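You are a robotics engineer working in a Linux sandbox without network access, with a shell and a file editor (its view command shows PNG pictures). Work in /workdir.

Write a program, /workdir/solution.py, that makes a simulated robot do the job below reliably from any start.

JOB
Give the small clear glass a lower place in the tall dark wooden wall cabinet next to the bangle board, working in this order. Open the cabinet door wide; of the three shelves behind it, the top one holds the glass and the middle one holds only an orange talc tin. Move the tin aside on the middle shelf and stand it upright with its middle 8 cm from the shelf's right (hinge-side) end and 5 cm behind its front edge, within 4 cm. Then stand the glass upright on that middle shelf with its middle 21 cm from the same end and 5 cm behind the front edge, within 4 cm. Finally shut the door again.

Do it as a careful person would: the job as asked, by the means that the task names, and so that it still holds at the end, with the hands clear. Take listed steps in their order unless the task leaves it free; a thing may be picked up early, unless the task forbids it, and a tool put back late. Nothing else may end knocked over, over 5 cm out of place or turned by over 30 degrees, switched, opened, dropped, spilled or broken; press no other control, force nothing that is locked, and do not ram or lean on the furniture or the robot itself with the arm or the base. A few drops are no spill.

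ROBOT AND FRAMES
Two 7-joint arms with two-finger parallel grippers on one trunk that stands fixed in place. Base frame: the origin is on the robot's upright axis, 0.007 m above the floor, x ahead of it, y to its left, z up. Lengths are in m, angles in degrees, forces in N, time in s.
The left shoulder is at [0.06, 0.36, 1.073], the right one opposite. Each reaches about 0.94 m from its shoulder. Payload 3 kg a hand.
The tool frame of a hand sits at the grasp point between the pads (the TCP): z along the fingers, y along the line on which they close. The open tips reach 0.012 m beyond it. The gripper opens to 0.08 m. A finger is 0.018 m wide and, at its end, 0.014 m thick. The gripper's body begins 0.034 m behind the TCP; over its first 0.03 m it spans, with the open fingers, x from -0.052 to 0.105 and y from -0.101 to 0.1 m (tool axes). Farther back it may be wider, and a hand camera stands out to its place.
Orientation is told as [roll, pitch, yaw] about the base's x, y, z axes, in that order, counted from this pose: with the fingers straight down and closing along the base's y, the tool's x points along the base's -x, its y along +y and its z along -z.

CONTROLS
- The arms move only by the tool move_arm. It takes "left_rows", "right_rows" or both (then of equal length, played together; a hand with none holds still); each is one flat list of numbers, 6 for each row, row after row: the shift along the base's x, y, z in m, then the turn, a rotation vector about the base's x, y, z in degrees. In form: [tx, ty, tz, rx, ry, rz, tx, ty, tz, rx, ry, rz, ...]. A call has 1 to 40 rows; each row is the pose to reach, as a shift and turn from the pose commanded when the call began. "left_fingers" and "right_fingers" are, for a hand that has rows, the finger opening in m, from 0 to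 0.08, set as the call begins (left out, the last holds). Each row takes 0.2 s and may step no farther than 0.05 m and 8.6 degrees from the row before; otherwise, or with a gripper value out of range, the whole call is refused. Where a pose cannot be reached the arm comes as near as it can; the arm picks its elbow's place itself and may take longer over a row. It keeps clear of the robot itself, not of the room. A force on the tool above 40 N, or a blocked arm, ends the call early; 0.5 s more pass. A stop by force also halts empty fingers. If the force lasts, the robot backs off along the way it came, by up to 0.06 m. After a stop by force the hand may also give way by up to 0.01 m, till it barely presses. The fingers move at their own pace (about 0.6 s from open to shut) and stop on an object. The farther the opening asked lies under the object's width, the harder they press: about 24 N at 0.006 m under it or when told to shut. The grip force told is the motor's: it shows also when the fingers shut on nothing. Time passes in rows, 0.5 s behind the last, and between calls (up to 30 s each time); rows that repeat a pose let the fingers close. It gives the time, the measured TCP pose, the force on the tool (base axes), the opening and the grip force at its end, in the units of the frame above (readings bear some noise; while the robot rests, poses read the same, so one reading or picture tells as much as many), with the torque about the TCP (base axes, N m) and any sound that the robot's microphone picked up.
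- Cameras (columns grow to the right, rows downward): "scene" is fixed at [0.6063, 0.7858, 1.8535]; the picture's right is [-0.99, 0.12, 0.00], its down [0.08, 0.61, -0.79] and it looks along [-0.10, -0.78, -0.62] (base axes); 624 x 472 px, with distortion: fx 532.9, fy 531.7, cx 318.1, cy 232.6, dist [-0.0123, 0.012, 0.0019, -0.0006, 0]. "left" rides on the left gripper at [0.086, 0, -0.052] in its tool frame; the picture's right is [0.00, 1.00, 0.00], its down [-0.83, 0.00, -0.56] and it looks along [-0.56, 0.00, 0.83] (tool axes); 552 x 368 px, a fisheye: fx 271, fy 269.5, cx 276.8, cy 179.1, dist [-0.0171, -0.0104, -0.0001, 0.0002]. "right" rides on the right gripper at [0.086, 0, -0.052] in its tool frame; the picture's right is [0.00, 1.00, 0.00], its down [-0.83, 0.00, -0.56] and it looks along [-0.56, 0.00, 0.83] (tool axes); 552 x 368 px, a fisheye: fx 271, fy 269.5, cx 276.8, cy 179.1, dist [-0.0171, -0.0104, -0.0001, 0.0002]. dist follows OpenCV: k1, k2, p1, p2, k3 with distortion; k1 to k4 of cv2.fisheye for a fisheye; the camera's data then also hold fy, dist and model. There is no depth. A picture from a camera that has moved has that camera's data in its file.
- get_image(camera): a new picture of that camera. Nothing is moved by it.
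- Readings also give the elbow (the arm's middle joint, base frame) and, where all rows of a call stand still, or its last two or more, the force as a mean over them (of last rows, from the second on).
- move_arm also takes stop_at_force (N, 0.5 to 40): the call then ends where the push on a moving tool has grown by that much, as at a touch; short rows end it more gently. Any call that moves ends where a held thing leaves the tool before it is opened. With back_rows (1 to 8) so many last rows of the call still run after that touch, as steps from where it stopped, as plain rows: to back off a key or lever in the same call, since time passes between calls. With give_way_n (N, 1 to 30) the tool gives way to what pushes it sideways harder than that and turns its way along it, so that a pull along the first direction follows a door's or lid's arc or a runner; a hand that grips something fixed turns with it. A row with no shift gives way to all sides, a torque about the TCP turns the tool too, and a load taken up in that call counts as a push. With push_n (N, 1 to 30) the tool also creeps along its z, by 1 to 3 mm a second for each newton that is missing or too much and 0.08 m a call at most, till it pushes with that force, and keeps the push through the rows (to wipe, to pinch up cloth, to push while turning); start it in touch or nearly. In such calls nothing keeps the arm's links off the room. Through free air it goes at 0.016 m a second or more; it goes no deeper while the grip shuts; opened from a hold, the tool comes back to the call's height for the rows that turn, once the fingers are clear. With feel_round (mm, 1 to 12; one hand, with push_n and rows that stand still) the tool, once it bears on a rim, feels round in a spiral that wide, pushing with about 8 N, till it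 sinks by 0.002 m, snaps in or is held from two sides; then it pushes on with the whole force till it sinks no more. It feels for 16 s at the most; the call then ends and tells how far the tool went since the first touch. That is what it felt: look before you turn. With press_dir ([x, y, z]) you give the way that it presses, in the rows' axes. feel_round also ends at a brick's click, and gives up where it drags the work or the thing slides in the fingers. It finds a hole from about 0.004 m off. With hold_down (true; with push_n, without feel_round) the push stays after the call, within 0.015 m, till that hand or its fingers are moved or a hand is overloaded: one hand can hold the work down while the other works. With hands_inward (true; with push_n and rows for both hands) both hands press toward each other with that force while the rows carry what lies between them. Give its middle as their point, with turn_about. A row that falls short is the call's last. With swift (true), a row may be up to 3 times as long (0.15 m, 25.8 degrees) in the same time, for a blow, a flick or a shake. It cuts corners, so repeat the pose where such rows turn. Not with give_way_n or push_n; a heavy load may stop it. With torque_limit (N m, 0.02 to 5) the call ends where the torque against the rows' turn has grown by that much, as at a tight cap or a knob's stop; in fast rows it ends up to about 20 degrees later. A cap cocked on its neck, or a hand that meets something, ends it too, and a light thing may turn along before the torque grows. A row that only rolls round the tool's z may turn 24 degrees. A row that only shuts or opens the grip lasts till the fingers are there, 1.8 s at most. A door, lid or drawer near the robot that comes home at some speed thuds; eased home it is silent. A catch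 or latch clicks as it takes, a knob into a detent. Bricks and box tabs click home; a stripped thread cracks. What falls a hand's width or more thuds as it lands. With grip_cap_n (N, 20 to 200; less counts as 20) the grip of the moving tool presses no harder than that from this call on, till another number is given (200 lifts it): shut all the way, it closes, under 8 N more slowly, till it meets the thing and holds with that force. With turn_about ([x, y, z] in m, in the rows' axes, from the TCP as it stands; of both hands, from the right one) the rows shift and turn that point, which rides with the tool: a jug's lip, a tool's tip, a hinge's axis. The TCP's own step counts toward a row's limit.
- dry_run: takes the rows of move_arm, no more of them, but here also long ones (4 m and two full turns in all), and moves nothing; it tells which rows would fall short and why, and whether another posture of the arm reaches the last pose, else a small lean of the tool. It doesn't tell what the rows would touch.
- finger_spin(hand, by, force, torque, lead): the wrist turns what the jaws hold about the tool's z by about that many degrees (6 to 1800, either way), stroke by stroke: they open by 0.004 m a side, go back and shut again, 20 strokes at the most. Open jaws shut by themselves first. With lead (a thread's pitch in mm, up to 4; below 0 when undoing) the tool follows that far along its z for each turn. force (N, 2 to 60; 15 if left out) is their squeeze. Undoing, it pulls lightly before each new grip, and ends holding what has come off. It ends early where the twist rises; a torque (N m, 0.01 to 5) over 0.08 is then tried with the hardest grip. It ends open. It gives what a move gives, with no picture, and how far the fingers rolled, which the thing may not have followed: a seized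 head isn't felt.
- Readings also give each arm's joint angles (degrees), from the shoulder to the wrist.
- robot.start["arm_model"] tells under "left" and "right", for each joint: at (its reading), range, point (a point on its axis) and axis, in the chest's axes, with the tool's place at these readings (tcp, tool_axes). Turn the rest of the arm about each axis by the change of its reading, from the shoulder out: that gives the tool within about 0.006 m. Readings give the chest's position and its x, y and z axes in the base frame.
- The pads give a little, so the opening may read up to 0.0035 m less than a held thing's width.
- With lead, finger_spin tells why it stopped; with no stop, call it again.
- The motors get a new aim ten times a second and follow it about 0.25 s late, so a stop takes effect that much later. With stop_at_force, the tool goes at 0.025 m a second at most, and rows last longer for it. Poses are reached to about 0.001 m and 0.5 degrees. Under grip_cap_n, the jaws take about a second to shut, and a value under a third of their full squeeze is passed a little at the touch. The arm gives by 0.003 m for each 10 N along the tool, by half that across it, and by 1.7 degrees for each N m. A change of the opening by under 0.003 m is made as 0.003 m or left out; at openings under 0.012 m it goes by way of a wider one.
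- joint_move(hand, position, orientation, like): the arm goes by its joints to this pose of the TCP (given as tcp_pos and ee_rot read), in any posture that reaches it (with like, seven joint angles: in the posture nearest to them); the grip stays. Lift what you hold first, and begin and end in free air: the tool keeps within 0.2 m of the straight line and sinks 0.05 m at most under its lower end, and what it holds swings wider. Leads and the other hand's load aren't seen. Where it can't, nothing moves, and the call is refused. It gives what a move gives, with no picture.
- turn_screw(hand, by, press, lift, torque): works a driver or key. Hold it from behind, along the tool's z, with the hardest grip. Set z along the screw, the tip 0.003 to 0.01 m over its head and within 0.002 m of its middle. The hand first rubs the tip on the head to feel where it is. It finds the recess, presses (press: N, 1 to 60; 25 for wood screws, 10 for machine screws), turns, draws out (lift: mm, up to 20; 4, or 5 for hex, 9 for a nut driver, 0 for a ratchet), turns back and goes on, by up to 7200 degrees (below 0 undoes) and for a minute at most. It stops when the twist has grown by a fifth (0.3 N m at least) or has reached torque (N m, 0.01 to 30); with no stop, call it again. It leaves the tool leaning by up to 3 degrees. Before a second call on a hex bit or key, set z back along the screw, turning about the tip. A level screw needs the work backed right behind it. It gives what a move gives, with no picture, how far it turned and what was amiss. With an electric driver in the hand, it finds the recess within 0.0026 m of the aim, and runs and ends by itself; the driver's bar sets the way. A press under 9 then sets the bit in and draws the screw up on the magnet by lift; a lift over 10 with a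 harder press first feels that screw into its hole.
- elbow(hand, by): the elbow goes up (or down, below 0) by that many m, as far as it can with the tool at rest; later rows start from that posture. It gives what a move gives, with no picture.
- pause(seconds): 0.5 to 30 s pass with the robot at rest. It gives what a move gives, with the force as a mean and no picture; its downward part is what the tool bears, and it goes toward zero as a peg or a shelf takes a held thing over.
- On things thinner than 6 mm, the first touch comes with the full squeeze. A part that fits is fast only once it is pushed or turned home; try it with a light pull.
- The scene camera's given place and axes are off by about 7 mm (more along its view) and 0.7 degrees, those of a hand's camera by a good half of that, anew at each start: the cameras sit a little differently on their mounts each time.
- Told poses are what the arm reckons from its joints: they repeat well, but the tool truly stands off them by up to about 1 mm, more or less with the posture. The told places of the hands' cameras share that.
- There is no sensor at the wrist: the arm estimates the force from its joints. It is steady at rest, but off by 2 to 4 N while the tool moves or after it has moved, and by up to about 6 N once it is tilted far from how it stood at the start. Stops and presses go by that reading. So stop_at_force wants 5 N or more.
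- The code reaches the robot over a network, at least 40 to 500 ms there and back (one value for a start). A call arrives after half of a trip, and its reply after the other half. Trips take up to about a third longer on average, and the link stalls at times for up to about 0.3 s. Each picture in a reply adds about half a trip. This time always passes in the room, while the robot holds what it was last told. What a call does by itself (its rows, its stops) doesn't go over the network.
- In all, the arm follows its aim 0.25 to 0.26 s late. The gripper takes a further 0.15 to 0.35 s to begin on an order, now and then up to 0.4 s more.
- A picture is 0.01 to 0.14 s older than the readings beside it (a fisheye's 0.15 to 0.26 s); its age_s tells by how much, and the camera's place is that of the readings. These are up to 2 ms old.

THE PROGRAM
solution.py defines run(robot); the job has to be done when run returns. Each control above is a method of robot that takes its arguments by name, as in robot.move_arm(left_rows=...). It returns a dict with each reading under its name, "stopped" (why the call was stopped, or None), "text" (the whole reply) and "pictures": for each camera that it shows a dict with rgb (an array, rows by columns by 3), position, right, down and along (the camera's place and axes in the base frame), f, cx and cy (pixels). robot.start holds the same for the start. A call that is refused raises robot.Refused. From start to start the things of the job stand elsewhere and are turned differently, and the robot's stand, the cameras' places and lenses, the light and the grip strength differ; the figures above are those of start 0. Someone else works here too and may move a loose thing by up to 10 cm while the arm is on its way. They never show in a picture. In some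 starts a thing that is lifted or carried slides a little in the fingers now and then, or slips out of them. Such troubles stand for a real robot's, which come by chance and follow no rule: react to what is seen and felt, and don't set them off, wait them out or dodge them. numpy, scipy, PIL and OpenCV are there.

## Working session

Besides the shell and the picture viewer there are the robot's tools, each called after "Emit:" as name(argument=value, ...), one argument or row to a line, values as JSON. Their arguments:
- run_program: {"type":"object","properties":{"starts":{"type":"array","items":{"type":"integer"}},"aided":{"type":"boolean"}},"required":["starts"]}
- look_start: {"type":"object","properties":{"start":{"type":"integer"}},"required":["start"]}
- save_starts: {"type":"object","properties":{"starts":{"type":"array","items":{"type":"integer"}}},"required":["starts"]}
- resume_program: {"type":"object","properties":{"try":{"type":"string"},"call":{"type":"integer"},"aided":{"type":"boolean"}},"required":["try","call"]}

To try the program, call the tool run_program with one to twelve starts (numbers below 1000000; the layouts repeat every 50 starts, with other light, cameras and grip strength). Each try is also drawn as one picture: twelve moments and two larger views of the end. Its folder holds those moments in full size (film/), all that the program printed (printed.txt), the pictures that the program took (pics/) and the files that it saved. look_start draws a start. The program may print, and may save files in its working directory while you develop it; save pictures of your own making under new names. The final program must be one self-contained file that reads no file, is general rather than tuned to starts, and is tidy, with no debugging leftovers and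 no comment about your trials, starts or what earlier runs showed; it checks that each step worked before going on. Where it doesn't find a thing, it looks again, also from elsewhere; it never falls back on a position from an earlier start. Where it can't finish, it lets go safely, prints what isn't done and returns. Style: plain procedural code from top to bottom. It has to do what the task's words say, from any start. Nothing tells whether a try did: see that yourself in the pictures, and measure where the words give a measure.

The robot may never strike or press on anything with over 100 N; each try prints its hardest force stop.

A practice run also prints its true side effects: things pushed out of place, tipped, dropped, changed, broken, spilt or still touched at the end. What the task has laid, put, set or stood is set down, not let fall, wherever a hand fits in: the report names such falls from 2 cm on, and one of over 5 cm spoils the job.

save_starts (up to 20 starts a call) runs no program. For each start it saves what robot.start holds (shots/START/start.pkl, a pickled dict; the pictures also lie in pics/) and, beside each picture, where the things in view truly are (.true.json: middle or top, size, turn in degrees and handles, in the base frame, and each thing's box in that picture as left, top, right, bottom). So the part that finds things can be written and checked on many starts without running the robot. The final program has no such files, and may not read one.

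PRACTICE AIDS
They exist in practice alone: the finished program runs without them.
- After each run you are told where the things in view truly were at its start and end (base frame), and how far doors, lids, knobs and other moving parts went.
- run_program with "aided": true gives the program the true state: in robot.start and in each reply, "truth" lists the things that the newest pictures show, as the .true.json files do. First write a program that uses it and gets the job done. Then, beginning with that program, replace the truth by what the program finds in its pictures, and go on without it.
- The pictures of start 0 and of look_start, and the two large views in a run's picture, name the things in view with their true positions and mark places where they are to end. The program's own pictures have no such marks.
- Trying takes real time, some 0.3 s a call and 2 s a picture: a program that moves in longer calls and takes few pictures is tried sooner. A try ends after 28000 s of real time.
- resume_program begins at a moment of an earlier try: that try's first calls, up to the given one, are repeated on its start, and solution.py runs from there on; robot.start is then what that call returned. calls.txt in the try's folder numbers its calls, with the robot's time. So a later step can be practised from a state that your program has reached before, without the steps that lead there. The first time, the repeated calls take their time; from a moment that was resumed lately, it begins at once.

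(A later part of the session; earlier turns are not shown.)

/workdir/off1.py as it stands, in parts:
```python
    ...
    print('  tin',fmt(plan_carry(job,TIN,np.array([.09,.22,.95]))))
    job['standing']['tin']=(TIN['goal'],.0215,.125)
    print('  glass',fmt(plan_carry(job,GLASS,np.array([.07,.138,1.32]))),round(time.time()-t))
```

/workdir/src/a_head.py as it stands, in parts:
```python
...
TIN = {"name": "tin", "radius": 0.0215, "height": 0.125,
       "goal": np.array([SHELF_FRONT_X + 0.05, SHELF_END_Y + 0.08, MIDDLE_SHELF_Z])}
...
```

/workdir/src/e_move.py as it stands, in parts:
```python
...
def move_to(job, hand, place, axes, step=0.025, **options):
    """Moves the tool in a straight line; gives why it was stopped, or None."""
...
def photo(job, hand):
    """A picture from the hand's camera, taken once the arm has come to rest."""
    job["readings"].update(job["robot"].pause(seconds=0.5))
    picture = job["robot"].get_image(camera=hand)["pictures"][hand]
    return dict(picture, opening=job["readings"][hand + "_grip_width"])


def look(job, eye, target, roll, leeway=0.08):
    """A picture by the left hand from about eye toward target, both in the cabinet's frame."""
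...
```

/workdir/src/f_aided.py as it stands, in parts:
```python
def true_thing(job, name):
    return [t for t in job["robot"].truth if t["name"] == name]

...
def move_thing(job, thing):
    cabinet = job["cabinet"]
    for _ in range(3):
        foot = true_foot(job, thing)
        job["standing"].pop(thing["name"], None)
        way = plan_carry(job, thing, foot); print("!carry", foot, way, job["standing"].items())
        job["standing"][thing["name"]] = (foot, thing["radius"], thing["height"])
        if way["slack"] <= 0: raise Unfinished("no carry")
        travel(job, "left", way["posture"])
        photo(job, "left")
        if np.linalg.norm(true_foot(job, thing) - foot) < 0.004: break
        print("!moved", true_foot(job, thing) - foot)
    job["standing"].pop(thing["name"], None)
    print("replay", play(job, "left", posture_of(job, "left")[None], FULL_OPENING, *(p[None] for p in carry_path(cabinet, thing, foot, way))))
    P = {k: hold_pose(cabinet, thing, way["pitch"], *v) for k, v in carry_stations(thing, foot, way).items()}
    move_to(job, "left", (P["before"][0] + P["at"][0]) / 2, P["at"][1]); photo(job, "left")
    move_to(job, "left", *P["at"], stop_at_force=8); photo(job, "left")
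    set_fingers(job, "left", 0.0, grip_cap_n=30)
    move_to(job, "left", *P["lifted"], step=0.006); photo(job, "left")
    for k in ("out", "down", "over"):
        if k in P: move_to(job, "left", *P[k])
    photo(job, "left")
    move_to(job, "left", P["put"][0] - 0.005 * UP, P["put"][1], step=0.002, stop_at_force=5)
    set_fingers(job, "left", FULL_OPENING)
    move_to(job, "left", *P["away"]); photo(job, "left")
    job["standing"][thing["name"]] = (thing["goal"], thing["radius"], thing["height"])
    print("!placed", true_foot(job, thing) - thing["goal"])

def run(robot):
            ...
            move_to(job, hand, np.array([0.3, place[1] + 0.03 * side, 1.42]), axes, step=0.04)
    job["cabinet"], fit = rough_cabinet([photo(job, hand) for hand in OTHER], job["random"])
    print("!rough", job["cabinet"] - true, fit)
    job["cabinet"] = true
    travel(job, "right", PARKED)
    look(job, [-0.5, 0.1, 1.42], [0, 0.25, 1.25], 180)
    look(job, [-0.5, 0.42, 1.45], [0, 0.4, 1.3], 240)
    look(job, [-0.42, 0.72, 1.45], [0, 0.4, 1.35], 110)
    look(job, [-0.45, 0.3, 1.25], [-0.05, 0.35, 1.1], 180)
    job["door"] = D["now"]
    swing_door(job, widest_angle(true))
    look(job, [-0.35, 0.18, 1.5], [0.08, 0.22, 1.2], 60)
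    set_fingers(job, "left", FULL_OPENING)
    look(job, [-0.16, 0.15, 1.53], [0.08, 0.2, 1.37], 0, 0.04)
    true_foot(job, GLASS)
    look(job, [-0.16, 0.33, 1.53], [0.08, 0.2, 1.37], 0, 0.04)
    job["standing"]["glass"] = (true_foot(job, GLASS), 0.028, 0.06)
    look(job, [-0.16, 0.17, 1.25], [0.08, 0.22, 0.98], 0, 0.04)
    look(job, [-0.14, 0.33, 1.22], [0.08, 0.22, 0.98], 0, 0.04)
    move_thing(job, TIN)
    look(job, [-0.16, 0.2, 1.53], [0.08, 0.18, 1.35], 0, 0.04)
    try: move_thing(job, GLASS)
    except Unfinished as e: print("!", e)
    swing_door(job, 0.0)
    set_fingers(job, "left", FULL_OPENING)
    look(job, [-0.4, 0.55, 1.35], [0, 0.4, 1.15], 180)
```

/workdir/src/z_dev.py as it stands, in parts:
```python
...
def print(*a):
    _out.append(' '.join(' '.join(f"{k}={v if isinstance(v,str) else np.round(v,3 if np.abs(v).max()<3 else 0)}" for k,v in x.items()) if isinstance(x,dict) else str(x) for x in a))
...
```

```bash
cd /workdir && sed -i 's/^PARKED = .*/PARKED = np.array([0.0, -55.0, -30.0, 80.0, -15.0, 100.0, 0.0])/' src/a_head.py && python3 - <<'E'
s=open('off1.py').read()
s=s.replace("    job['standing']['tin']=","    job['standing']['c1']=(np.array([.056,.246,1.32]),.024,.17);job['standing']['c2']=(np.array([.056,.32,1.32]),.024,.17)\n    job['standing']['tin']=").replace("[.07,.138,1.32]","[.073,.138,1.32]")
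open('off1.py','w').write(s)
E
export OMP_NUM_THREADS=1; (python3 off1.py 0 3 8 16 21 > /tmp/o1 &  python3 off1.py 22 34 35 38 1 2 4 > /tmp/o2; wait); cat /tmp/o1 /tmp/o2 | cut -c1-230
```

```text
START 0 [ 0.739 -0.123 -0.007 -3.065] 95.0
  swing from=9.0 to=95.0 flip=0.78 pitch=37.0 skew0=11.0 skew1=-41.0 skew2=-43.0 hand=left posture=[-44. -19.  52. 137. -51.  12.  77.] slack=1.87
  tin pitch=17.0 take=-37.0 slant=0.01 put=-41.0 out=2.73 down=-28.0 out x=-0.04 out y=0.01 down y=0.23 hand=left posture=[ -6.  22.  22. 108. 127.  27.  33.] slack=2.05
  glass pitch=13.0 take=5.0 slant=-13.0 put=1.91 out=5.0 down=6.0 out x=-0.05 out y=0.03 down y=0.26 hand=left posture=[ 65.   7. -38.  94. -75.  28. -95.] slack=0.71 16
START 3 [ 0.743 -0.224  0.01   5.985] 95.0
  swing from=17.0 to=95.0 flip=0.51 pitch=46.0 skew0=-14.0 skew1=-60.0 skew2=-50.0 hand=left posture=[ -6. -25.  35. 141. -27.  27.  60.] slack=-0.17
  swing from=17.0 to=95.0 flip=0.51 pitch=33.0 skew0=20.0 skew1=11.0 skew2=20.0 hand=right posture=[-50. -32.  92. 120.  98.  17. -71.] slack=2.0
  tin pitch=18.0 take=0.32 slant=-2.37 put=-40.0 out=-13.0 down=-55.0 out x=-0.07 out y=0.0 down y=0.18 hand=left posture=[  -7.   31.   50.  108. -119.   58.  -59.] slack=1.72
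  glass pitch=11.0 take=2.88 slant=-16.0 put=-3.0 out=20.0 down=9.0 out x=-0.04 out y=0.02 down y=0.27 hand=left posture=[  6.  21.  47.  79. -95.  61. -92.] slack=0.32 22
START 8 [ 0.612  0.331  0.008 38.947] 95.0
  swing from=0.0 to=95.0 flip=0.71 pitch=53.0 skew0=20.0 skew1=40.0 skew2=-28.0 hand=left posture=[-29. -60.  -7. 165. -31.  44.  41.] slack=-0.15
  swing from=0.0 to=95.0 flip=0.99 pitch=18.0 skew0=-50.0 skew1=29.0 skew2=-19.0 hand=right posture=[-74. -98.  45.  43.  46.  86.  73.] slack=-1.0
  swing from=0.0 to=10.0 flip=0.63 pitch=55.0 skew0=17.0 skew1=20.0 skew2=9.0 hand=left posture=[ 16. -76. -36. 159. -66.  76.  63.] slack=0.79
  swing from=0.0 to=95.0 flip=0.69 pitch=64.0 skew0=-31.0 skew1=-56.0 skew2=-50.0 hand=right posture=[-66. -90.  40.  42.  43. 131.  55.] slack=-1.0
  swing from=10.0 to=95.0 flip=0.56 pitch=56.0 skew0=19.0 skew1=34.0 skew2=-24.0 hand=left posture=[-45. -74.  15. 168.  -3.  55.  31.] slack=-0.12
  swing from=10.0 to=95.0 flip=0.85 pitch=15.0 skew0=-50.0 skew1=-48.0 skew2=-17.0 hand=right posture=[-72. -99.  41.  44.  55.  81.  72.] slack=-1.0
  swing from=10.0 to=38.0 flip=0.83 pitch=57.0 skew0=15.0 skew1=30.0 skew2=7.0 hand=left posture=[ 15. -82. -25. 163. -56.  86.  70.] slack=0.65
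  swing from=10.0 to=95.0 flip=0.9 pitch=-1.39 skew0=-24.0 skew1=-24.0 skew2=0.73 hand=right posture=[-66. -95.  36.  38.  44. 141.   9.] slack=-1.0
  swing from=38.0 to=95.0 flip=0.07 pitch=28.0 skew0=20.0 skew1=-60.0 skew2=-49.0 hand=left posture=[  8. -59.  36. 159. -24. 106. -64.] slack=0.94
  tin pitch=30.0 take=-36.0 slant=-0.24 put=-50.0 out=-0.89 down=-54.0 out x=-0.07 out y=0.01 down y=0.2 hand=left posture=[  2. -36. -27. 159. 113.   8.  44.] slack=2.0
  glass pitch=15.0 take=5.0 slant=-1.59 put=10.0 out=12.0 down=-13.0 out x=-0.04 out y=0.02 down y=0.19 hand=left posture=[ -0. -43.   5. 138. -71.  48. -97.] slack=0.68 35
START 16 [ 0.602 -0.145  0.002  3.8  ] 78.0
  swing from=0.0 to=78.0 flip=1.0 pitch=50.0 skew0=17.0 skew1=-45.0 skew2=-50.0 hand=left posture=[ -7. -33.  27. 148. -21.  32.  56.] slack=-0.15
  swing from=0.0 to=78.0 flip=0.63 pitch=53.0 skew0=20.0 skew1=21.0 skew2=20.0 hand=right posture=[-65. -69.  84.  90.  71.  59.  -2.] slack=0.84
  swing from=0.0 to=68.0 flip=0.93 pitch=35.0 skew0=11.0 skew1=16.0 skew2=-46.0 hand=left posture=[ -6. -36.  22. 155. -54.  17.  80.] slack=1.66
  swing from=0.0 to=66.0 flip=0.24 pitch=29.0 skew0=18.0 skew1=8.0 skew2=-16.0 hand=right posture=[ 12.  21.  50. 104. -93.  41. -82.] slack=1.94
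  swing from=68.0 to=78.0 flip=0.0 pitch=40.0 skew0=20.0 skew1=38.0 skew2=-4.0 hand=left posture=[-50. -55.  93.  81.  17. 129. -54.] slack=-0.2
  swing from=68.0 to=78.0 flip=0.96 pitch=51.0 skew0=11.0 skew1=23.0 skew2=20.0 hand=right posture=[-10. -89.  33. 164.  72.  96. -77.] slack=0.98
  tin pitch=20.0 take=-34.0 slant=-0.34 put=-50.0 out=-10.0 down=-1.26 out x=-0.08 out y=0.01 down y=0.24 hand=left posture=[-59. -36.  82. 142. 150.  39.  57.] slack=2.04
  glass pitch=10.0 take=2.27 slant=-15.0 put=-0.74 out=-23.0 down=-2.82 out x=-0.04 out y=0.01 down y=0.21 hand=left posture=[ 17. -15.  23. 115. -81.  44. -84.] slack=0.25 46
START 21 [ 0.674 -0.285 -0.005 -1.624] 95.0
  swing from=20.0 to=95.0 flip=0.87 pitch=52.0 skew0=-33.0 skew1=35.0 skew2=-47.0 hand=left posture=[  1. -27.  33. 146.   4.  22.  18.] slack=-0.2
  swing from=20.0 to=95.0 flip=0.74 pitch=48.0 skew0=9.0 skew1=29.0 skew2=20.0 hand=right posture=[-40. -49.  77. 128.  66.  34. -24.] slack=1.09
  tin pitch=19.0 take=-33.0 slant=-0.26 put=-49.0 out=8.0 down=-19.0 out x=-0.05 out y=0.03 down y=0.19 hand=left posture=[-81. -60. 101. 113. 149.  39.  81.] slack=2.13
  glass pitch=14.0 take=5.0 slant=-6.0 put=5.0 out=17.0 down=-16.0 out x=-0.04 out y=0.01 down y=0.17 hand=left posture=[   1.   37.   76.   77. -111.   76.  -96.] slack=0.73 22
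START 22 [ 0.72  -0.162  0.006  4.236] 95.0
  swing from=22.0 to=95.0 flip=0.86 pitch=48.0 skew0=-12.0 skew1=1.73 skew2=-50.0 hand=left posture=[ -4. -35.  31. 149. -18.  30.  55.] slack=-0.05
  swing from=22.0 to=95.0 flip=0.86 pitch=36.0 skew0=18.0 skew1=22.0 skew2=18.0 hand=right posture=[-47. -48.  88. 118.  94.  28. -54.] slack=2.07
  tin pitch=21.0 take=21.0 slant=-3.0 put=-42.0 out=-15.0 down=-51.0 out x=-0.08 out y=0.01 down y=0.22 hand=left posture=[  -5.   34.   53.  105. -106.   76.  -60.] slack=1.89
  glass pitch=13.0 take=5.0 slant=-2.6 put=1.17 out=-9.0 down=-12.0 out x=-0.04 out y=0.02 down y=0.17 hand=left posture=[ 73.  11. -37.  88. -72.  45. -94.] slack=0.72 24
START 34 [ 0.6   -0.104 -0.004 -1.471] 81.5
  swing from=11.0 to=82.0 flip=0.27 pitch=34.0 skew0=7.0 skew1=21.0 skew2=20.0 hand=left posture=[  -7.  -47.   21.  166.  -49.   14. -106.] slack=1.2
  tin pitch=18.0 take=-38.0 slant=1.06 put=-48.0 out=6.0 down=-29.0 out x=-0.04 out y=0.0 down y=0.19 hand=left posture=[ 69.  -3. -54. 138. 137.  33.  28.] slack=2.03
  glass pitch=13.0 take=3.0 slant=-16.0 put=-3.0 out=-13.0 down=-9.0 out x=-0.08 out y=-0.0 down y=0.18 hand=left posture=[ 29. -18.   6. 119. -82.  35. -88.] slack=0.36 13
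START 35 [ 0.769  0.14  -0.008 -0.471] 95.0
  swing from=20.0 to=95.0 flip=0.16 pitch=25.0 skew0=20.0 skew1=40.0 skew2=-29.0 hand=left posture=[-63. -29.  47. 143. -98.   8. -54.] slack=2.4
  tin pitch=17.0 take=-34.0 slant=-0.84 put=-43.0 out=-17.0 down=2.39 out x=-0.06 out y=0.02 down y=0.2 hand=left posture=[-70.  49.  73. 110.  77.  13.  47.] slack=2.04
  glass pitch=22.0 take=6.0 slant=-0.82 put=-16.0 out=-15.0 down=-19.0 out x=-0.08 out y=0.01 down y=0.17 hand=left posture=[  98.  -28.  -75.  103.  -87.   36. -112.] slack=0.46 16
START 38 [ 0.68  -0.17   0.008 -5.312] 95.0
  swing from=19.0 to=95.0 flip=0.72 pitch=44.0 skew0=-2.49 skew1=-26.0 skew2=-29.0 hand=left posture=[ -9. -33.  30. 150. -24.  21.  54.] slack=1.14
  tin pitch=16.0 take=-37.0 slant=0.61 put=-42.0 out=-12.0 down=-11.0 out x=-0.04 out y=-0.0 down y=0.17 hand=left posture=[-118.  -20.  133.  118.  135.   41.   46.] slack=2.0
  glass pitch=14.0 take=5.0 slant=-7.0 put=9.0 out=4.0 down=-7.0 out x=-0.06 out y=0.02 down y=0.17 hand=left posture=[  7.   4.  32.  95. -80.  39. -94.] slack=0.71 16
START 1 [ 0.697 -0.027  0.008  4.882] 95.0
  swing from=20.0 to=95.0 flip=0.0 pitch=30.0 skew0=18.0 skew1=9.0 skew2=-26.0 hand=left posture=[ -5. -41.  29. 155. -53.  44. -81.] slack=2.28
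  tin pitch=17.0 take=-35.0 slant=0.04 put=-42.0 out=-27.0 down=-55.0 out x=-0.04 out y=-0.0 down y=0.21 hand=left posture=[ 49.   5. -43. 130. 138.  35.  33.] slack=2.02
  glass pitch=14.0 take=5.0 slant=-8.0 put=-3.0 out=6.0 down=6.0 out x=-0.08 out y=0.02 down y=0.23 hand=left posture=[ -1. -11.  25. 110. -75.  33. -93.] slack=0.71 17
START 2 [ 0.734 -0.124 -0.002 -1.037] 95.0
  swing from=9.0 to=95.0 flip=0.87 pitch=37.0 skew0=20.0 skew1=-40.0 skew2=-42.0 hand=left posture=[-38. -20.  52. 136. -50.  25.  85.] slack=1.86
  tin pitch=18.0 take=-1.01 slant=-1.99 put=-41.0 out=-29.0 down=2.71 out x=-0.05 out y=0.0 down y=0.25 hand=left posture=[ -43.   48.   77.  118. -143.   55.  -68.] slack=1.98
  glass pitch=14.0 take=5.0 slant=-4.0 put=-3.0 out=-9.0 down=7.0 out x=-0.05 out y=0.03 down y=0.24 hand=left posture=[ 73.   8. -44.  93. -72.  32. -95.] slack=0.7 17
START 4 [ 0.72  -0.132 -0.005 -5.934] 95.0
  swing from=17.0 to=95.0 flip=0.37 pitch=29.0 skew0=10.0 skew1=26.0 skew2=-20.0 hand=left posture=[  92.  -41.  -59.  143. -103.   70.  -74.] slack=2.08
  tin pitch=18.0 take=-38.0 slant=0.41 put=-48.0 out=-1.51 down=-23.0 out x=-0.04 out y=-0.01 down y=0.25 hand=left posture=[ -1.  21.  17. 109. 118.  30.  41.] slack=2.06
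  glass pitch=13.0 take=5.0 slant=-2.62 put=-5.0 out=-9.0 down=6.0 out x=-0.04 out y=0.02 down y=0.21 hand=left posture=[  1.   7.  33.  93. -84.  34. -93.] slack=0.69 17
```

```bash
cd /workdir && python3 - <<'E'
s=open('src/f_aided.py').read()
s=s.replace('if t["name"] == name]','if t["name"] == name and (name.endswith("door") or 0.93 < t["centre"][2] < 1.6)]')
s=s.replace('''    look(job, [-0.45, 0.3, 1.25], [-0.05, 0.35, 1.1], 180)\n''','')
s=s.replace('''    look(job, [-0.14, 0.33, 1.22], [0.08, 0.22, 0.98], 0, 0.04)\n''','')
s=s.replace('''    look(job, [-0.4, 0.55, 1.35], [0, 0.4, 1.15], 180)\n''','''    look(job, [-0.35, 0.5, 1.4], [0, 0.3, 1.25], 180)\n    look(job, [-0.35, 0.25, 1.4], [0, 0.3, 1.25], 180)\n''')
s=s.replace('''    move_thing(job, TIN)\n''','''    try: move_thing(job, TIN)\n    except Unfinished as e: print("!", e)\n''')
s=s.replace('''        if k in P: move_to(job, "left", *P[k])''','''        if k in P:
            stop = move_to(job, "left", *P[k])
            if stop: print("!stop", k, stop); photo(job, "left")''')
open('src/f_aided.py','w').write(s)
E
cat src/a_head.py src/b_geom.py src/c_plan.py src/d_see.py src/e_move.py src/f_aided.py src/z_dev.py > solution.py
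```

```text
(no output)
```

Emit:
run_program(
  starts=[1,2,3,4],
  aided=true,
)

```text
start 1: the program ran to its end; ended at 201 s after 117 calls; force stops 0; side effects: none; picture: runs/010_start1/film.png
truly, at the start (base frame, m): dark cabinet door middle [0.615, 0.177, 1.12], turned to 20.5 degrees (shut 0.0, open 110.0); talc tin middle [0.778, 0.195, 1.02], turned 20.0 degrees; dark cabinet middle shelf top [0.805, 0.203, 0.958], turned -85.0 degrees; blending glass middle [0.757, 0.118, 1.358], turned -85.0 degrees; bangle middle [0.901, -0.441, 1.283], turned -85.0 degrees; bangle middle [0.901, -0.441, 1.453], turned -85.0 degrees; bangle middle [0.935, -0.438, 1.283], turned -85.0 degrees; bangle middle [0.876, -0.162, 1.453], turned -85.0 degrees; bangle middle [0.911, -0.159, 1.283], turned -85.0 degrees; bangle middle [0.935, -0.438, 1.453], turned -85.0 degrees; earring card middle [0.943, -0.438, 1.135], turned -85.0 degrees; bangle middle [0.911, -0.159, 1.453], turned -85.0 degrees; glass cleaner trigger middle [0.881, -0.473, 1.038], turned to -0.0 degrees (shut 0.0, open 20.0); bangle middle [0.948, -0.578, 1.283], turned -85.0 degrees; turntable switch middle [0.612, -0.256, 0.884], slid to -0.0 (shut 0.0, open 0.002); earring card middle [0.919, -0.159, 1.135], turned -85.0 degrees
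truly, at the end (base frame, m): dark cabinet door middle [0.478, -0.052, 1.12], turned to 95.0 degrees (shut 0.0, open 110.0); talc tin middle [0.771, 0.068, 1.02], turned -20.0 degrees; dark cabinet middle shelf top [0.805, 0.203, 0.958], turned -85.0 degrees; blending glass middle [0.761, 0.198, 0.988], turned -81.0 degrees; shampoo bottle middle [0.747, 0.182, 0.678], turned -81.0 degrees; necklace card middle [0.639, 0.529, 0.95], turned -85.0 degrees; shampoo bottle middle [0.739, 0.268, 0.678], turned -83.0 degrees; shampoo bottle middle [0.799, 0.186, 0.678], turned -81.0 degrees; perfume box middle [0.763, 0.058, 0.645], turned -85.0 degrees; hair dye box middle [0.735, 0.36, 0.655], turned -89.0 degrees; body spray can middle [0.748, 0.225, 1.413], turned -82.0 degrees; necklace card middle [0.639, 0.529, 1.25], turned -85.0 degrees; perfume box middle [0.832, 0.065, 0.645], turned -85.0 degrees; body spray can middle [0.741, 0.298, 1.413], turned -86.0 degrees; perfume box middle [0.807, 0.343, 0.645], turned -85.0 degrees; turntable plate middle [0.72, -0.247, 0.898], turned to -0.0 degrees (shut 0.0, open 360.0)
truly, parts that move: dark cabinet door turns from 0 (shut) to 110 (open) degrees: 20.5 at the start, 20.5 to 95 on the way, 95 at the end; glass cleaner trigger turns from 0 (shut) to 20 (open) degrees: -0 at the start, -0 to -0 on the way, -0 at the end; turntable switch slides from 0 (shut) to 2 (open) mm: -0 at the start, -0 to -0 on the way, -0 at the end; turntable plate turns from 0 (shut) to 360 (open) degrees: -0 at the start, -0 to -0 on the way, -0 at the end
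!rough [-0.0085 -0.0036 -0.008  -0.0433] 0.7915484349061765
!carry [0.0996 0.2143 0.9495] pitch=36.0 take=-9.0 slant=-6.0 put=-48.0 out=13.0 down=-26.0 out x=-0.038 out y=0.04 down y=0.187 hand=left posture=[  74.   13.  -58.  138.   12.  -18. -175.] slack=2.19 merit=12.0 dict_items([('can2', (array([0.0723, 0.2467, 1.32  ]), 0.024, 0.17)), ('can3', (array([0.0715, 0.3201, 1.32  ]), 0.024, 0.17)), ('glass', (array([0.0721, 0.1394, 1.32  ]), 0.028, 0.06))])
!placed [-0.0002 -0.0016 -0.0005]
!carry [0.0721 0.1394 1.32  ] pitch=18.0 take=2.082 slant=-5.0 put=6.0 out=-0.583 down=9.0 out x=-0.035 out y=0.019 down y=0.216 hand=left posture=[   8.  -11.   16.  110.  -68.   31. -102.] slack=1.556 merit=12.0 dict_items([('can2', (array([0.0723, 0.2467, 1.32  ]), 0.024, 0.17)), ('can3', (array([0.0715, 0.3201, 1.32  ]), 0.024, 0.17)), ('tin', (array([0.082, 0.09 , 0.95 ]), 0.0215, 0.125))])
!placed [ 0.0009 -0.0013  0.    ]
!CRASH Traceback (most recent call last):
  File "solution.py", line 706, in run
    try: _run(spy)
         ~~~~^^^^^
  File "solution.py", line 675, in run
    swing_door(job, 0.0)
    ~~~~~~~~~~^^^^^^^^^^
  File "solution.py", line 590, in swing_door
    travel(job, hand, grip["posture"])
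    ~~~~~~^^^^^^^^^^^^^^^^^^^^^^^^^^^^
  File "solution.py", line 539, in travel
    for corner in joint_way(job, hand, goal):
                  ~~~~~~~~~^^^^^^^^^^^^^^^^^
  File "solution.py", line 298, in joint_way
    raise Unfinished(f"the {hand} arm finds no free way")
<run_path>.Unfinished: the left arm finds no free way

cpu 41

start 2: the program ran to its end; ended at 79 s after 35 calls; force stops 0; side effects: none; picture: runs/010_start2/film.png
truly, at the start (base frame, m): dark cabinet door middle [0.715, 0.095, 1.111], turned to 9.3 degrees (shut 0.0, open 110.0); talc tin middle [0.803, 0.093, 1.011], turned 169.0 degrees; blending glass middle [0.809, 0.014, 1.348], turned -91.0 degrees
truly, at the end (base frame, m): dark cabinet door middle [0.514, -0.126, 1.111], turned to 95.1 degrees (shut 0.0, open 110.0); talc tin middle [0.803, 0.093, 1.011], turned 169.0 degrees; blending glass middle [0.809, 0.014, 1.348], turned -91.0 degrees; turntable switch middle [0.625, -0.343, 0.874], slid to -0.0 (shut 0.0, open 0.002)
truly, parts that move: dark cabinet door turns from 0 (shut) to 110 (open) degrees: 9.3 at the start, 9.3 to 95.1 on the way, 95.1 at the end; turntable switch slides from 0 (shut) to 2 (open) mm: -0 at the start, -0 to -0 on the way, -0 at the end
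!rough [-0.0086 -0.018   0.002  -0.4618] 0.8354277208259793
!CRASH Traceback (most recent call last):
  File "solution.py", line 706, in run
    try: _run(spy)
         ~~~~^^^^^
  File "solution.py", line 663, in run
    look(job, [-0.35, 0.18, 1.5], [0.08, 0.22, 1.2], 60)
    ~~~~^^^^^^^^^^^^^^^^^^^^^^^^^^^^^^^^^^^^^^^^^^^^^^^^
  File "solution.py", line 569, in look
    travel(job, "left", plan["posture"])
    ~~~~~~^^^^^^^^^^^^^^^^^^^^^^^^^^^^^^
  File "solution.py", line 539, in travel
    for corner in joint_way(job, hand, goal):
                  ~~~~~~~~~^^^^^^^^^^^^^^^^^
  File "solution.py", line 298, in joint_way
    raise Unfinished(f"the {hand} arm finds no free way")
<run_path>.Unfinished: the left arm finds no free way

cpu 19

start 3: the program ran to its end; ended at 283 s after 159 calls; force stops 0; side effects: none; picture: runs/010_start3/film.png
truly, at the start (base frame, m): dark cabinet door middle [0.67, -0.017, 1.122], turned to 16.9 degrees (shut 0.0, open 110.0); talc tin middle [0.802, 0.003, 1.022], turned -84.0 degrees; dark cabinet middle shelf top [0.847, 0.008, 0.96], turned -84.0 degrees; blending glass middle [0.784, -0.086, 1.36], turned -65.0 degrees; necklace card middle [0.674, 0.331, 1.252], turned -84.0 degrees; hair clip card middle [0.655, 0.51, 1.252], turned -84.0 degrees; earring card middle [0.674, 0.331, 1.522], turned -84.0 degrees; face wash tube middle [0.765, 0.174, 1.405], turned -87.0 degrees; body spray can middle [0.78, 0.102, 1.415], turned -85.0 degrees; necklace card middle [0.618, 0.708, 1.249], turned -84.0 degrees; necklace card middle [0.609, 0.708, 1.392], turned -84.0 degrees; necklace card middle [0.674, 0.331, 0.952], turned -84.0 degrees; body spray can middle [0.79, 0.029, 1.415], turned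 -81.0 degrees; earring card middle [0.626, 0.716, 1.104], turned -84.0 degrees
truly, at the end (base frame, m): dark cabinet door middle [0.733, -0.004, 1.122], turned to -0.0 degrees (shut 0.0, open 110.0); earring card middle [0.674, 0.331, 1.522], turned -84.0 degrees; necklace card middle [0.674, 0.331, 1.252], turned -84.0 degrees
truly, parts that move: dark cabinet door turns from 0 (shut) to 110 (open) degrees: 16.9 at the start, -0 to 95.3 on the way, -0 at the end; turntable switch slides from 0 (shut) to 2 (open) mm: -0 at the start, -0 to -0 on the way, -0 at the end; turntable plate turns from 0 (shut) to 360 (open) degrees: -0 at the start, -0 to -0 on the way, -0 at the end
!rough [ 0.0044 -0.0086 -0.01   -0.0069] 0.8026524434430953
!carry [0.0823 0.2196 0.9495] pitch=40.0 take=-4.0 slant=0.042 put=-48.0 out=-26.0 down=8.0 out x=-0.059 out y=-0.01 down y=0.214 hand=left posture=[  79.   29.  -55.  110.  -32.   12. -112.] slack=1.994 merit=12.0 dict_items([('can2', (array([0.0731, 0.2467, 1.32  ]), 0.024, 0.17)), ('can3', (array([0.0708, 0.3204, 1.32  ]), 0.024, 0.17)), ('glass', (array([0.0552, 0.133 , 1.32  ]), 0.028, 0.06))])
!placed [-0.0002 -0.     -0.0005]
!carry [0.0552 0.133  1.32  ] pitch=19.0 take=-8.0 slant=-0.288 put=3.0 out=12.0 down=10.0 out x=-0.067 out y=0.019 down y=0.247 hand=left posture=[ -80.  -37.   97.   86.   -3.   24. -137.] slack=1.829 merit=12.0 dict_items([('can2', (array([0.0731, 0.2467, 1.32  ]), 0.024, 0.17)), ('can3', (array([0.0708, 0.3204, 1.32  ]), 0.024, 0.17)), ('tin', (array([0.082, 0.09 , 0.95 ]), 0.0215, 0.125))])
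!placed [ 0.0003 -0.0004  0.    ]
cpu 40

start 4: the program ran to its end; ended at 242 s after 138 calls; force stops 1, the hardest at 42 N; side effects: none; picture: runs/010_start4/film.png
truly, at the start (base frame, m): dark cabinet door middle [0.689, 0.086, 1.107], turned to 17.4 degrees (shut 0.0, open 110.0); talc tin middle [0.814, 0.079, 1.007], turned -96.0 degrees; blending glass middle [0.796, 0.0, 1.345], turned -96.0 degrees; bangle middle [0.905, -0.302, 1.27], turned -96.0 degrees; bangle middle [0.843, -0.577, 1.27], turned -96.0 degrees; bangle middle [0.892, -0.441, 1.44], turned -96.0 degrees; bangle middle [0.843, -0.577, 1.44], turned -96.0 degrees; bangle middle [0.878, -0.581, 1.27], turned -96.0 degrees; earring card middle [0.913, -0.303, 1.122], turned -96.0 degrees; bangle middle [0.878, -0.581, 1.44], turned -96.0 degrees; earring card middle [0.886, -0.581, 1.122], turned -96.0 degrees; turntable switch middle [0.594, -0.342, 0.871], slid to -0.0 (shut 0.0, open 0.002); turntable plate middle [0.701, -0.352, 0.885], turned to -0.0 degrees (shut 0.0, open 360.0); glass cleaner trigger middle [0.818, -0.605, 1.025], turned to -0.0 degrees (shut 0.0, open 20.0)
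truly, at the end (base frame, m): dark cabinet door middle [0.755, 0.085, 1.107], turned to -0.0 degrees (shut 0.0, open 110.0); necklace card middle [0.766, 0.425, 1.237], turned -96.0 degrees; hair clip card middle [0.784, 0.604, 1.237], turned -96.0 degrees; earring card middle [0.766, 0.425, 1.507], turned -96.0 degrees
truly, parts that move: dark cabinet door turns from 0 (shut) to 110 (open) degrees: 17.4 at the start, -0 to 95.2 on the way, -0 at the end; turntable switch slides from 0 (shut) to 2 (open) mm: -0 at the start, -0 to -0 on the way, -0 at the end; turntable plate turns from 0 (shut) to 360 (open) degrees: -0 at the start, -0 to -0 on the way, -0 at the end; glass cleaner trigger turns from 0 (shut) to 20 (open) degrees: -0 at the start, -0 to -0 on the way, -0 at the end
!rough [-0.0028 -0.0111  0.005  -0.5643] 0.8001771942300742
!carry [0.0717 0.2196 0.9495] pitch=19.0 take=-40.0 slant=-0.11 put=-50.0 out=-25.0 down=-3.0 out x=-0.062 out y=0.014 down y=0.206 hand=left posture=[-52.  66.  85. 120.  31. -17.  83.] slack=2.079 merit=12.0 dict_items([('can2', (array([0.0618, 0.2467, 1.32  ]), 0.024, 0.17)), ('can3', (array([0.0602, 0.3199, 1.32  ]), 0.024, 0.17)), ('glass', (array([0.0619, 0.1391, 1.32  ]), 0.028, 0.06))])
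!placed [ 0.0001 -0.     -0.0005]
!carry [0.0619 0.1391 1.32  ] pitch=17.0 take=1.491 slant=-5.0 put=-1.303 out=-9.0 down=10.0 out x=-0.055 out y=0.01 down y=0.258 hand=left posture=[ -31.    7.   65.   96.  -77.   30. -102.] slack=1.57 merit=11.0 dict_items([('can2', (array([0.0618, 0.2467, 1.32  ]), 0.024, 0.17)), ('can3', (array([0.0602, 0.3199, 1.32  ]), 0.024, 0.17)), ('tin', (array([0.082, 0.09 , 0.95 ]), 0.0215, 0.125))])
!placed [ 0.0007 -0.0003  0.    ]
!CRASH Traceback (most recent call last):
  File "solution.py", line 706, in run
    try: _run(spy)
         ~~~~^^^^^
  File "solution.py", line 675, in run
    swing_door(job, 0.0)
    ~~~~~~~~~~^^^^^^^^^^
  File "solution.py", line 601, in swing_door
    if stop: raise Unfinished(stop)
             ^^^^^^^^^^^^^^^^^^^^^^
<run_path>.Unfinished: stopped in row 9 (left hand): the force on the tool passed its limit at 42 N (the readings are from after the stop); the commanded pose is now the measured one

cpu 34
```

```bash
cd /workdir; tail -24 runs/010_start4/dev.txt | head -14 | cut -c1-260; echo; grep -n swing runs/010_start[1-4]/dev.txt | cut -c1-220; tail -26 runs/010_start3/dev.txt | cut -c1-260; tail -30 runs/010_start2/dev.txt | head -12| cut -c1-260;  tail -22 runs/010_start1/dev.txt | head -6| cut -c1-260
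```

```text
   127 join l 218.3 [0.3425, -0.3511, 1.4465] [-73 -50 120  48 -72  70 -51] F [-1.5, -2.3, 1.9] w 0.0364 0.1 [88.3] 
   128 join l 219.8 [0.3835, -0.2728, 1.2839] [-79 -55 128  43 -43 100 -57] F [-0.5, -2.1, 1.6] w 0.0364 0.1 [88.3] 
   129 join l 221.3 [0.3125, -0.1992, 1.1271] [-85 -59 136  38 -15 131 -63] F [-1.4, -1.9, -0.5] w 0.0364 0.1 [88.3] 
replay [1.9891]
   131 picture 24 [('c tin', [0.811, -0.051, 1.007], 0), ('glass', [0.825, 0.078, 0.975], 0)]
   132 move l 225.2 [0.329, -0.1594, 1.1026] [-75 -47 132  67 -15 117 -59] F [-2.5, -1.2, -0.8] w 0.0364 0.0 [88.3] 
   133 move l 227.0 [0.329, -0.1593, 1.1025] [-75 -47 132  67 -15 117 -59] F [-2.5, -1.1, -0.8] w 0.0 22.6 [88.3] 
   134 move l 230.1 [0.3443, -0.0246, 1.1029] [-59 -22 122 105 -27 104 -50] F [0.1, 0.1, -0.7] w 0.0 23.5 [72.3] 
   135 move l 233.3 [0.4047, 0.0966, 1.1027] [-58   8 119 126 -52 102 -43] F [-1.4, -0.7, -2.0] w 0.0 23.1 [52.2] 
   136 move l 236.5 [0.502, 0.1912, 1.1025] [-70  28 119 136 -80  96 -52] F [-1.5, -0.8, -0.7] w 0.0 22.9 [32.1] 
   137 move l 239.6 [0.6256, 0.2457, 1.1026] [ -75   37  106  134 -104   74  -70] F [-0.5, -0.2, -2.5] w 0.0 23.2 [12.0] 
   138 move l 242.0 [0.7072, 0.2581, 1.1023] [ -69   43   92  123 -115   56  -82] F [-0.3, -0.7, -0.4] w 0.0066 0.1 [-0.0] ['heard: click', 'stops so far: 1, the hardest at 42 N', 'stopped in row 9 (left hand): the force on the tool passed its limit at 42 N (t
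!CRASH Traceback (most recent call last):
  File "solution.py", line 706, in run

runs/010_start1/dev.txt:16:swing from=20.0 to=95.0 flip=0.277 pitch=31.0 skew0=20.0 skew1=24.0 skew2=-24.0 hand=left posture=[-16. -45.  39. 155. -41.  41. -88.] slack=2.02 merit=20.0
runs/010_start1/dev.txt:102:swing from=95.0 to=0.0 flip=0.356 pitch=30.0 skew0=-25.0 skew1=37.0 skew2=16.0 hand=left posture=[-76. -58. 118.  50.  -3. 130. -65.] slack=2.313 merit=20.0
runs/010_start1/dev.txt:109:    swing_door(job, 0.0)
runs/010_start1/dev.txt:111:  File "solution.py", line 590, in swing_door
runs/010_start2/dev.txt:14:swing from=9.0 to=95.0 flip=1.0 pitch=38.0 skew0=7.0 skew1=-28.0 skew2=-39.0 hand=left posture=[-37. -22.  46. 141. -46.  10.  71.] slack=1.845 merit=20.0
runs/010_start3/dev.txt:23:swing from=17.0 to=95.0 flip=1.0 pitch=48.0 skew0=11.0 skew1=-60.0 skew2=-49.0 hand=left posture=[-33. -29.  64. 128. -16.  48.  75.] slack=-0.171 merit=5.0
runs/010_start3/dev.txt:24:swing from=17.0 to=95.0 flip=0.676 pitch=32.0 skew0=20.0 skew1=37.0 skew2=-9.0 hand=right posture=[-51. -56.  83. 122. 110.  37. -66.] slack=2.001 merit=20.0
runs/010_start3/dev.txt:110:swing from=95.0 to=0.0 flip=0.472 pitch=48.0 skew0=18.0 skew1=-23.0 skew2=-27.0 hand=left posture=[ -60.  -99.   65.  103.   22.   20. -140.] slack=-1.0 merit=-5.0
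runs/010_start3/dev.txt:111:swing from=95.0 to=0.0 flip=0.506 pitch=37.0 skew0=18.0 skew1=29.0 skew2=16.0 hand=right posture=[  48.  -41.  -58.  133.   14.   97. -115.] slack=1.99 merit=20.0
runs/010_start4/dev.txt:16:swing from=17.0 to=95.0 flip=0.139 pitch=32.0 skew0=19.0 skew1=26.0 skew2=-19.0 hand=left posture=[-30. -25.  48. 140. -58.  30. -82.] slack=1.889 merit=20.0
runs/010_start4/dev.txt:105:swing from=95.0 to=0.0 flip=0.241 pitch=30.0 skew0=-21.0 skew1=36.0 skew2=17.0 hand=left posture=[-87. -59. 138.  37. -16. 132. -63.] slack=2.044 merit=20.0
runs/010_start4/dev.txt:130:    swing_door(job, 0.0)
runs/010_start4/dev.txt:132:  File "solution.py", line 601, in swing_door
   131 join r 231.9 [0.2896, -0.6427, 1.4381] [ 14 -49 -40  97  -4  99 -40] F [-1.1, 1.4, -0.4] w 0.036 0.1 [95.3] 
   132 join r 233.7 [0.3949, -0.5183, 1.2832] [ 31 -45 -49 116   5  98 -78] F [-1.5, 1.3, -0.6] w 0.036 0.1 [95.3] 
   133 join r 235.4 [0.3875, -0.3656, 1.1479] [  48  -40  -58  133   14   97 -116] F [-1.3, 3.3, -0.7] w 0.036 0.1 [95.3] 
replay [1.9897]
   135 picture 24 [('c tin', [0.815, -0.126, 1.022], 0), ('glass', [0.802, 0.003, 0.99], 0)]
   136 move r 239.2 [0.3684, -0.3303, 1.1175] [  45  -42  -55  142   15   90 -115] F [-0.4, 3.2, 0.1] w 0.036 0.0 [95.3] 
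   137 move r 241.0 [0.3677, -0.3304, 1.1174] [  45  -42  -54  142   15   90 -115] F [-3.1, 2.3, 0.3] w 0.0119 40.5 [95.2] 
   138 move r 244.3 [0.3541, -0.196, 1.1175] [ 44 -49 -35 158  31  63 -98] F [-2.9, 0.5, -0.6] w 0.0119 40.9 [75.3] 
   139 move r 248.3 [0.3875, -0.0645, 1.1172] [ 58 -36 -22 156  55  30 -90] F [-0.4, 2.4, -1.0] w 0.0119 41.1 [55.3] 
   140 move r 251.4 [0.4642, 0.0474, 1.117] [ 69 -10 -18 136  78   8 -87] F [0.1, 2.0, -5.2] w 0.0119 40.4 [35.3] 
   141 move r 254.6 [0.5738, 0.1264, 1.1171] [ 81  16 -34 115  46  -1 -35] F [1.8, -1.2, -6.1] w 0.0119 40.8 [15.3] 
   142 move r 257.0 [0.6569, 0.1555, 1.1177] [ 90  41 -56  96  43  11  -7] F [0.3, -1.2, -2.2] w 0.0119 41.2 [2.4] 
   143 move r 260.8 [0.6726, 0.1586, 1.1178] [ 89  46 -59  91  42  14   0] F [-3.2, -1.1, -0.1] w 0.0119 41.3 [-0.0] ['heard: click', "stopped in row 15 (right hand): the force on the tool changed by as much as was asked; the commanded pose now lies on the row
   144 move r 263.8 [0.6727, 0.1585, 1.1167] [ 89  46 -59  91  42  14   0] F [-1.4, 2.5, 0.6] w 0.036 0.1 [-0.0] 
   145 move r 265.2 [0.6361, 0.1452, 1.148] [ 99  40 -66 100  39  14   1] F [0.2, 3.2, -0.9] w 0.036 0.1 [-0.0] 
   147 picture 25 [('c tin', [0.815, -0.126, 1.022], 0), ('glass', [0.802, 0.003, 0.99], 0)]
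   148 join r 268.2 [0.6258, 0.0152, 1.1796] [ 70   6 -39 109  37  36  -3] F [-1.3, 2.8, -1.8] w 0.036 0.1 [-0.0] 
   149 join r 270.1 [0.4663, -0.0826, 1.3778] [ 37 -29  -9 118  34  58  -7] F [-1.7, 2.0, -1.7] w 0.036 0.0 [-0.0] 
   150 join r 271.6 [0.4106, -0.4167, 1.5419] [ 17 -42 -19  99  11  79  -4] F [-1.3, 3.1, -0.9] w 0.036 0.1 [-0.0] 
   151 join r 272.9 [0.0911, -0.6758, 1.5789] [ -1 -55 -30  80 -14 100  -1] F [-0.4, 2.4, -1.4] w 0.036 0.0 [-0.0] 
   152 move l 275.1 [0.0922, 0.6751, 1.5798] [ -1 -54 -30  80 -14 100  -1] F [1.6, -1.1, 2.7] w 0.0799 0.1 [-0.0] 
   153 join l 277.0 [0.4374, 0.1955, 1.4204] [ 19 -39   2 115   3  68  -2] F [3.1, 1.2, 2.4] w 0.0799 0.1 [-0.0] 
   155 picture 26 [('c tin', [0.815, -0.126, 1.022], 0), ('glass', [0.802, 0.003, 0.99], 0)]
   156 join l 279.8 [0.4383, 0.1043, 1.4376] [ -2 -33  28 103   1  74  22] F [0.3, 1.4, 1.0] w 0.0799 0.1 [-0.0] 
   157 join l 281.3 [0.4574, 0.019, 1.4132] [-24 -26  53  91  -1  79  46] F [-1.8, 1.3, 3.4] w 0.0799 0.0 [-0.0] 
   159 picture 27 [('c tin', [0.815, -0.126, 1.022], 0), ('glass', [0.802, 0.003, 0.99], 0)]
   22 join l 49.0 [0.6068, 0.2451, 1.1364] [-38 -22  46 141 -46  10  71] F [1.3, 1.0, -1.0] w 0.036 0.1 [9.3] 
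replay [1.845]
   24 picture 5 [('c tin', [0.803, 0.093, 1.011], 0), ('glass', [0.809, 0.014, 1.348], 0)]
   25 move l 54.2 [0.6454, 0.256, 1.1059] [-59 -14  64 134 -62   9  85] F [1.8, 1.4, -1.5] w 0.036 0.1 [9.3] 
   26 move l 56.4 [0.6454, 0.2558, 1.1058] [-59 -14  64 134 -62   9  84] F [2.0, -0.2, -2.0] w 0.0119 34.3 [9.3] 
   27 move l 60.0 [0.5206, 0.2031, 1.1059] [-24 -34  44 152 -40  16  80] F [3.0, -0.8, -0.6] w 0.0119 34.0 [29.4] 
   28 move l 63.5 [0.4207, 0.1107, 1.1058] [ -7 -43  52 151 -26  40  88] F [1.0, 1.7, 0.1] w 0.0119 34.4 [49.4] 
   29 move l 67.1 [0.358, -0.0106, 1.1057] [-17 -38  75 130 -18  65 101] F [-4.0, 1.5, -2.3] w 0.0119 34.0 [69.4] 
   30 move l 70.7 [0.3411, -0.1459, 1.1061] [-51 -47 105  92  -5  90 105] F [-2.7, 2.1, -1.7] w 0.0119 34.1 [89.4] 
   31 move l 72.5 [0.345, -0.1844, 1.1062] [-61 -54 109  76   0  99 105] F [-4.2, 2.3, 0.9] w 0.0119 34.3 [95.1] 
   32 move l 75.1 [0.345, -0.1845, 1.1062] [-61 -54 109  76   0  99 105] F [1.2, 2.3, -1.5] w 0.036 0.1 [95.1] 
   33 move l 76.8 [0.3232, -0.2157, 1.1367] [-67 -57 111  60   1 109 104] F [0.5, 1.3, -2.9] w 0.036 0.0 [95.1] 
   114 move l 190.4 [0.649, 0.1775, 1.0132] [   3    8   20  131 -127   42  -36] F [-0.9, 2.5, 0.3] w 0.0799 0.0 [95.0] 
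   116 picture 23 [('c tin', [0.771, 0.068, 1.02], 0), ('glass', [0.761, 0.198, 0.988], 0)]
!placed [ 0.0009 -0.0013  0.    ]
swing from=95.0 to=0.0 flip=0.356 pitch=30.0 skew0=-25.0 skew1=37.0 skew2=16.0 hand=left posture=[-76. -58. 118.  50.  -3. 130. -65.] slack=2.313 merit=20.0
   117 move l 200.9 [0.6493, 0.1779, 1.0131] [   3    8   19  131 -128   42  -36] F [-0.9, 3.6, -1.1] w 0.0355 0.3 [95.0] 
!CRASH Traceback (most recent call last):
```

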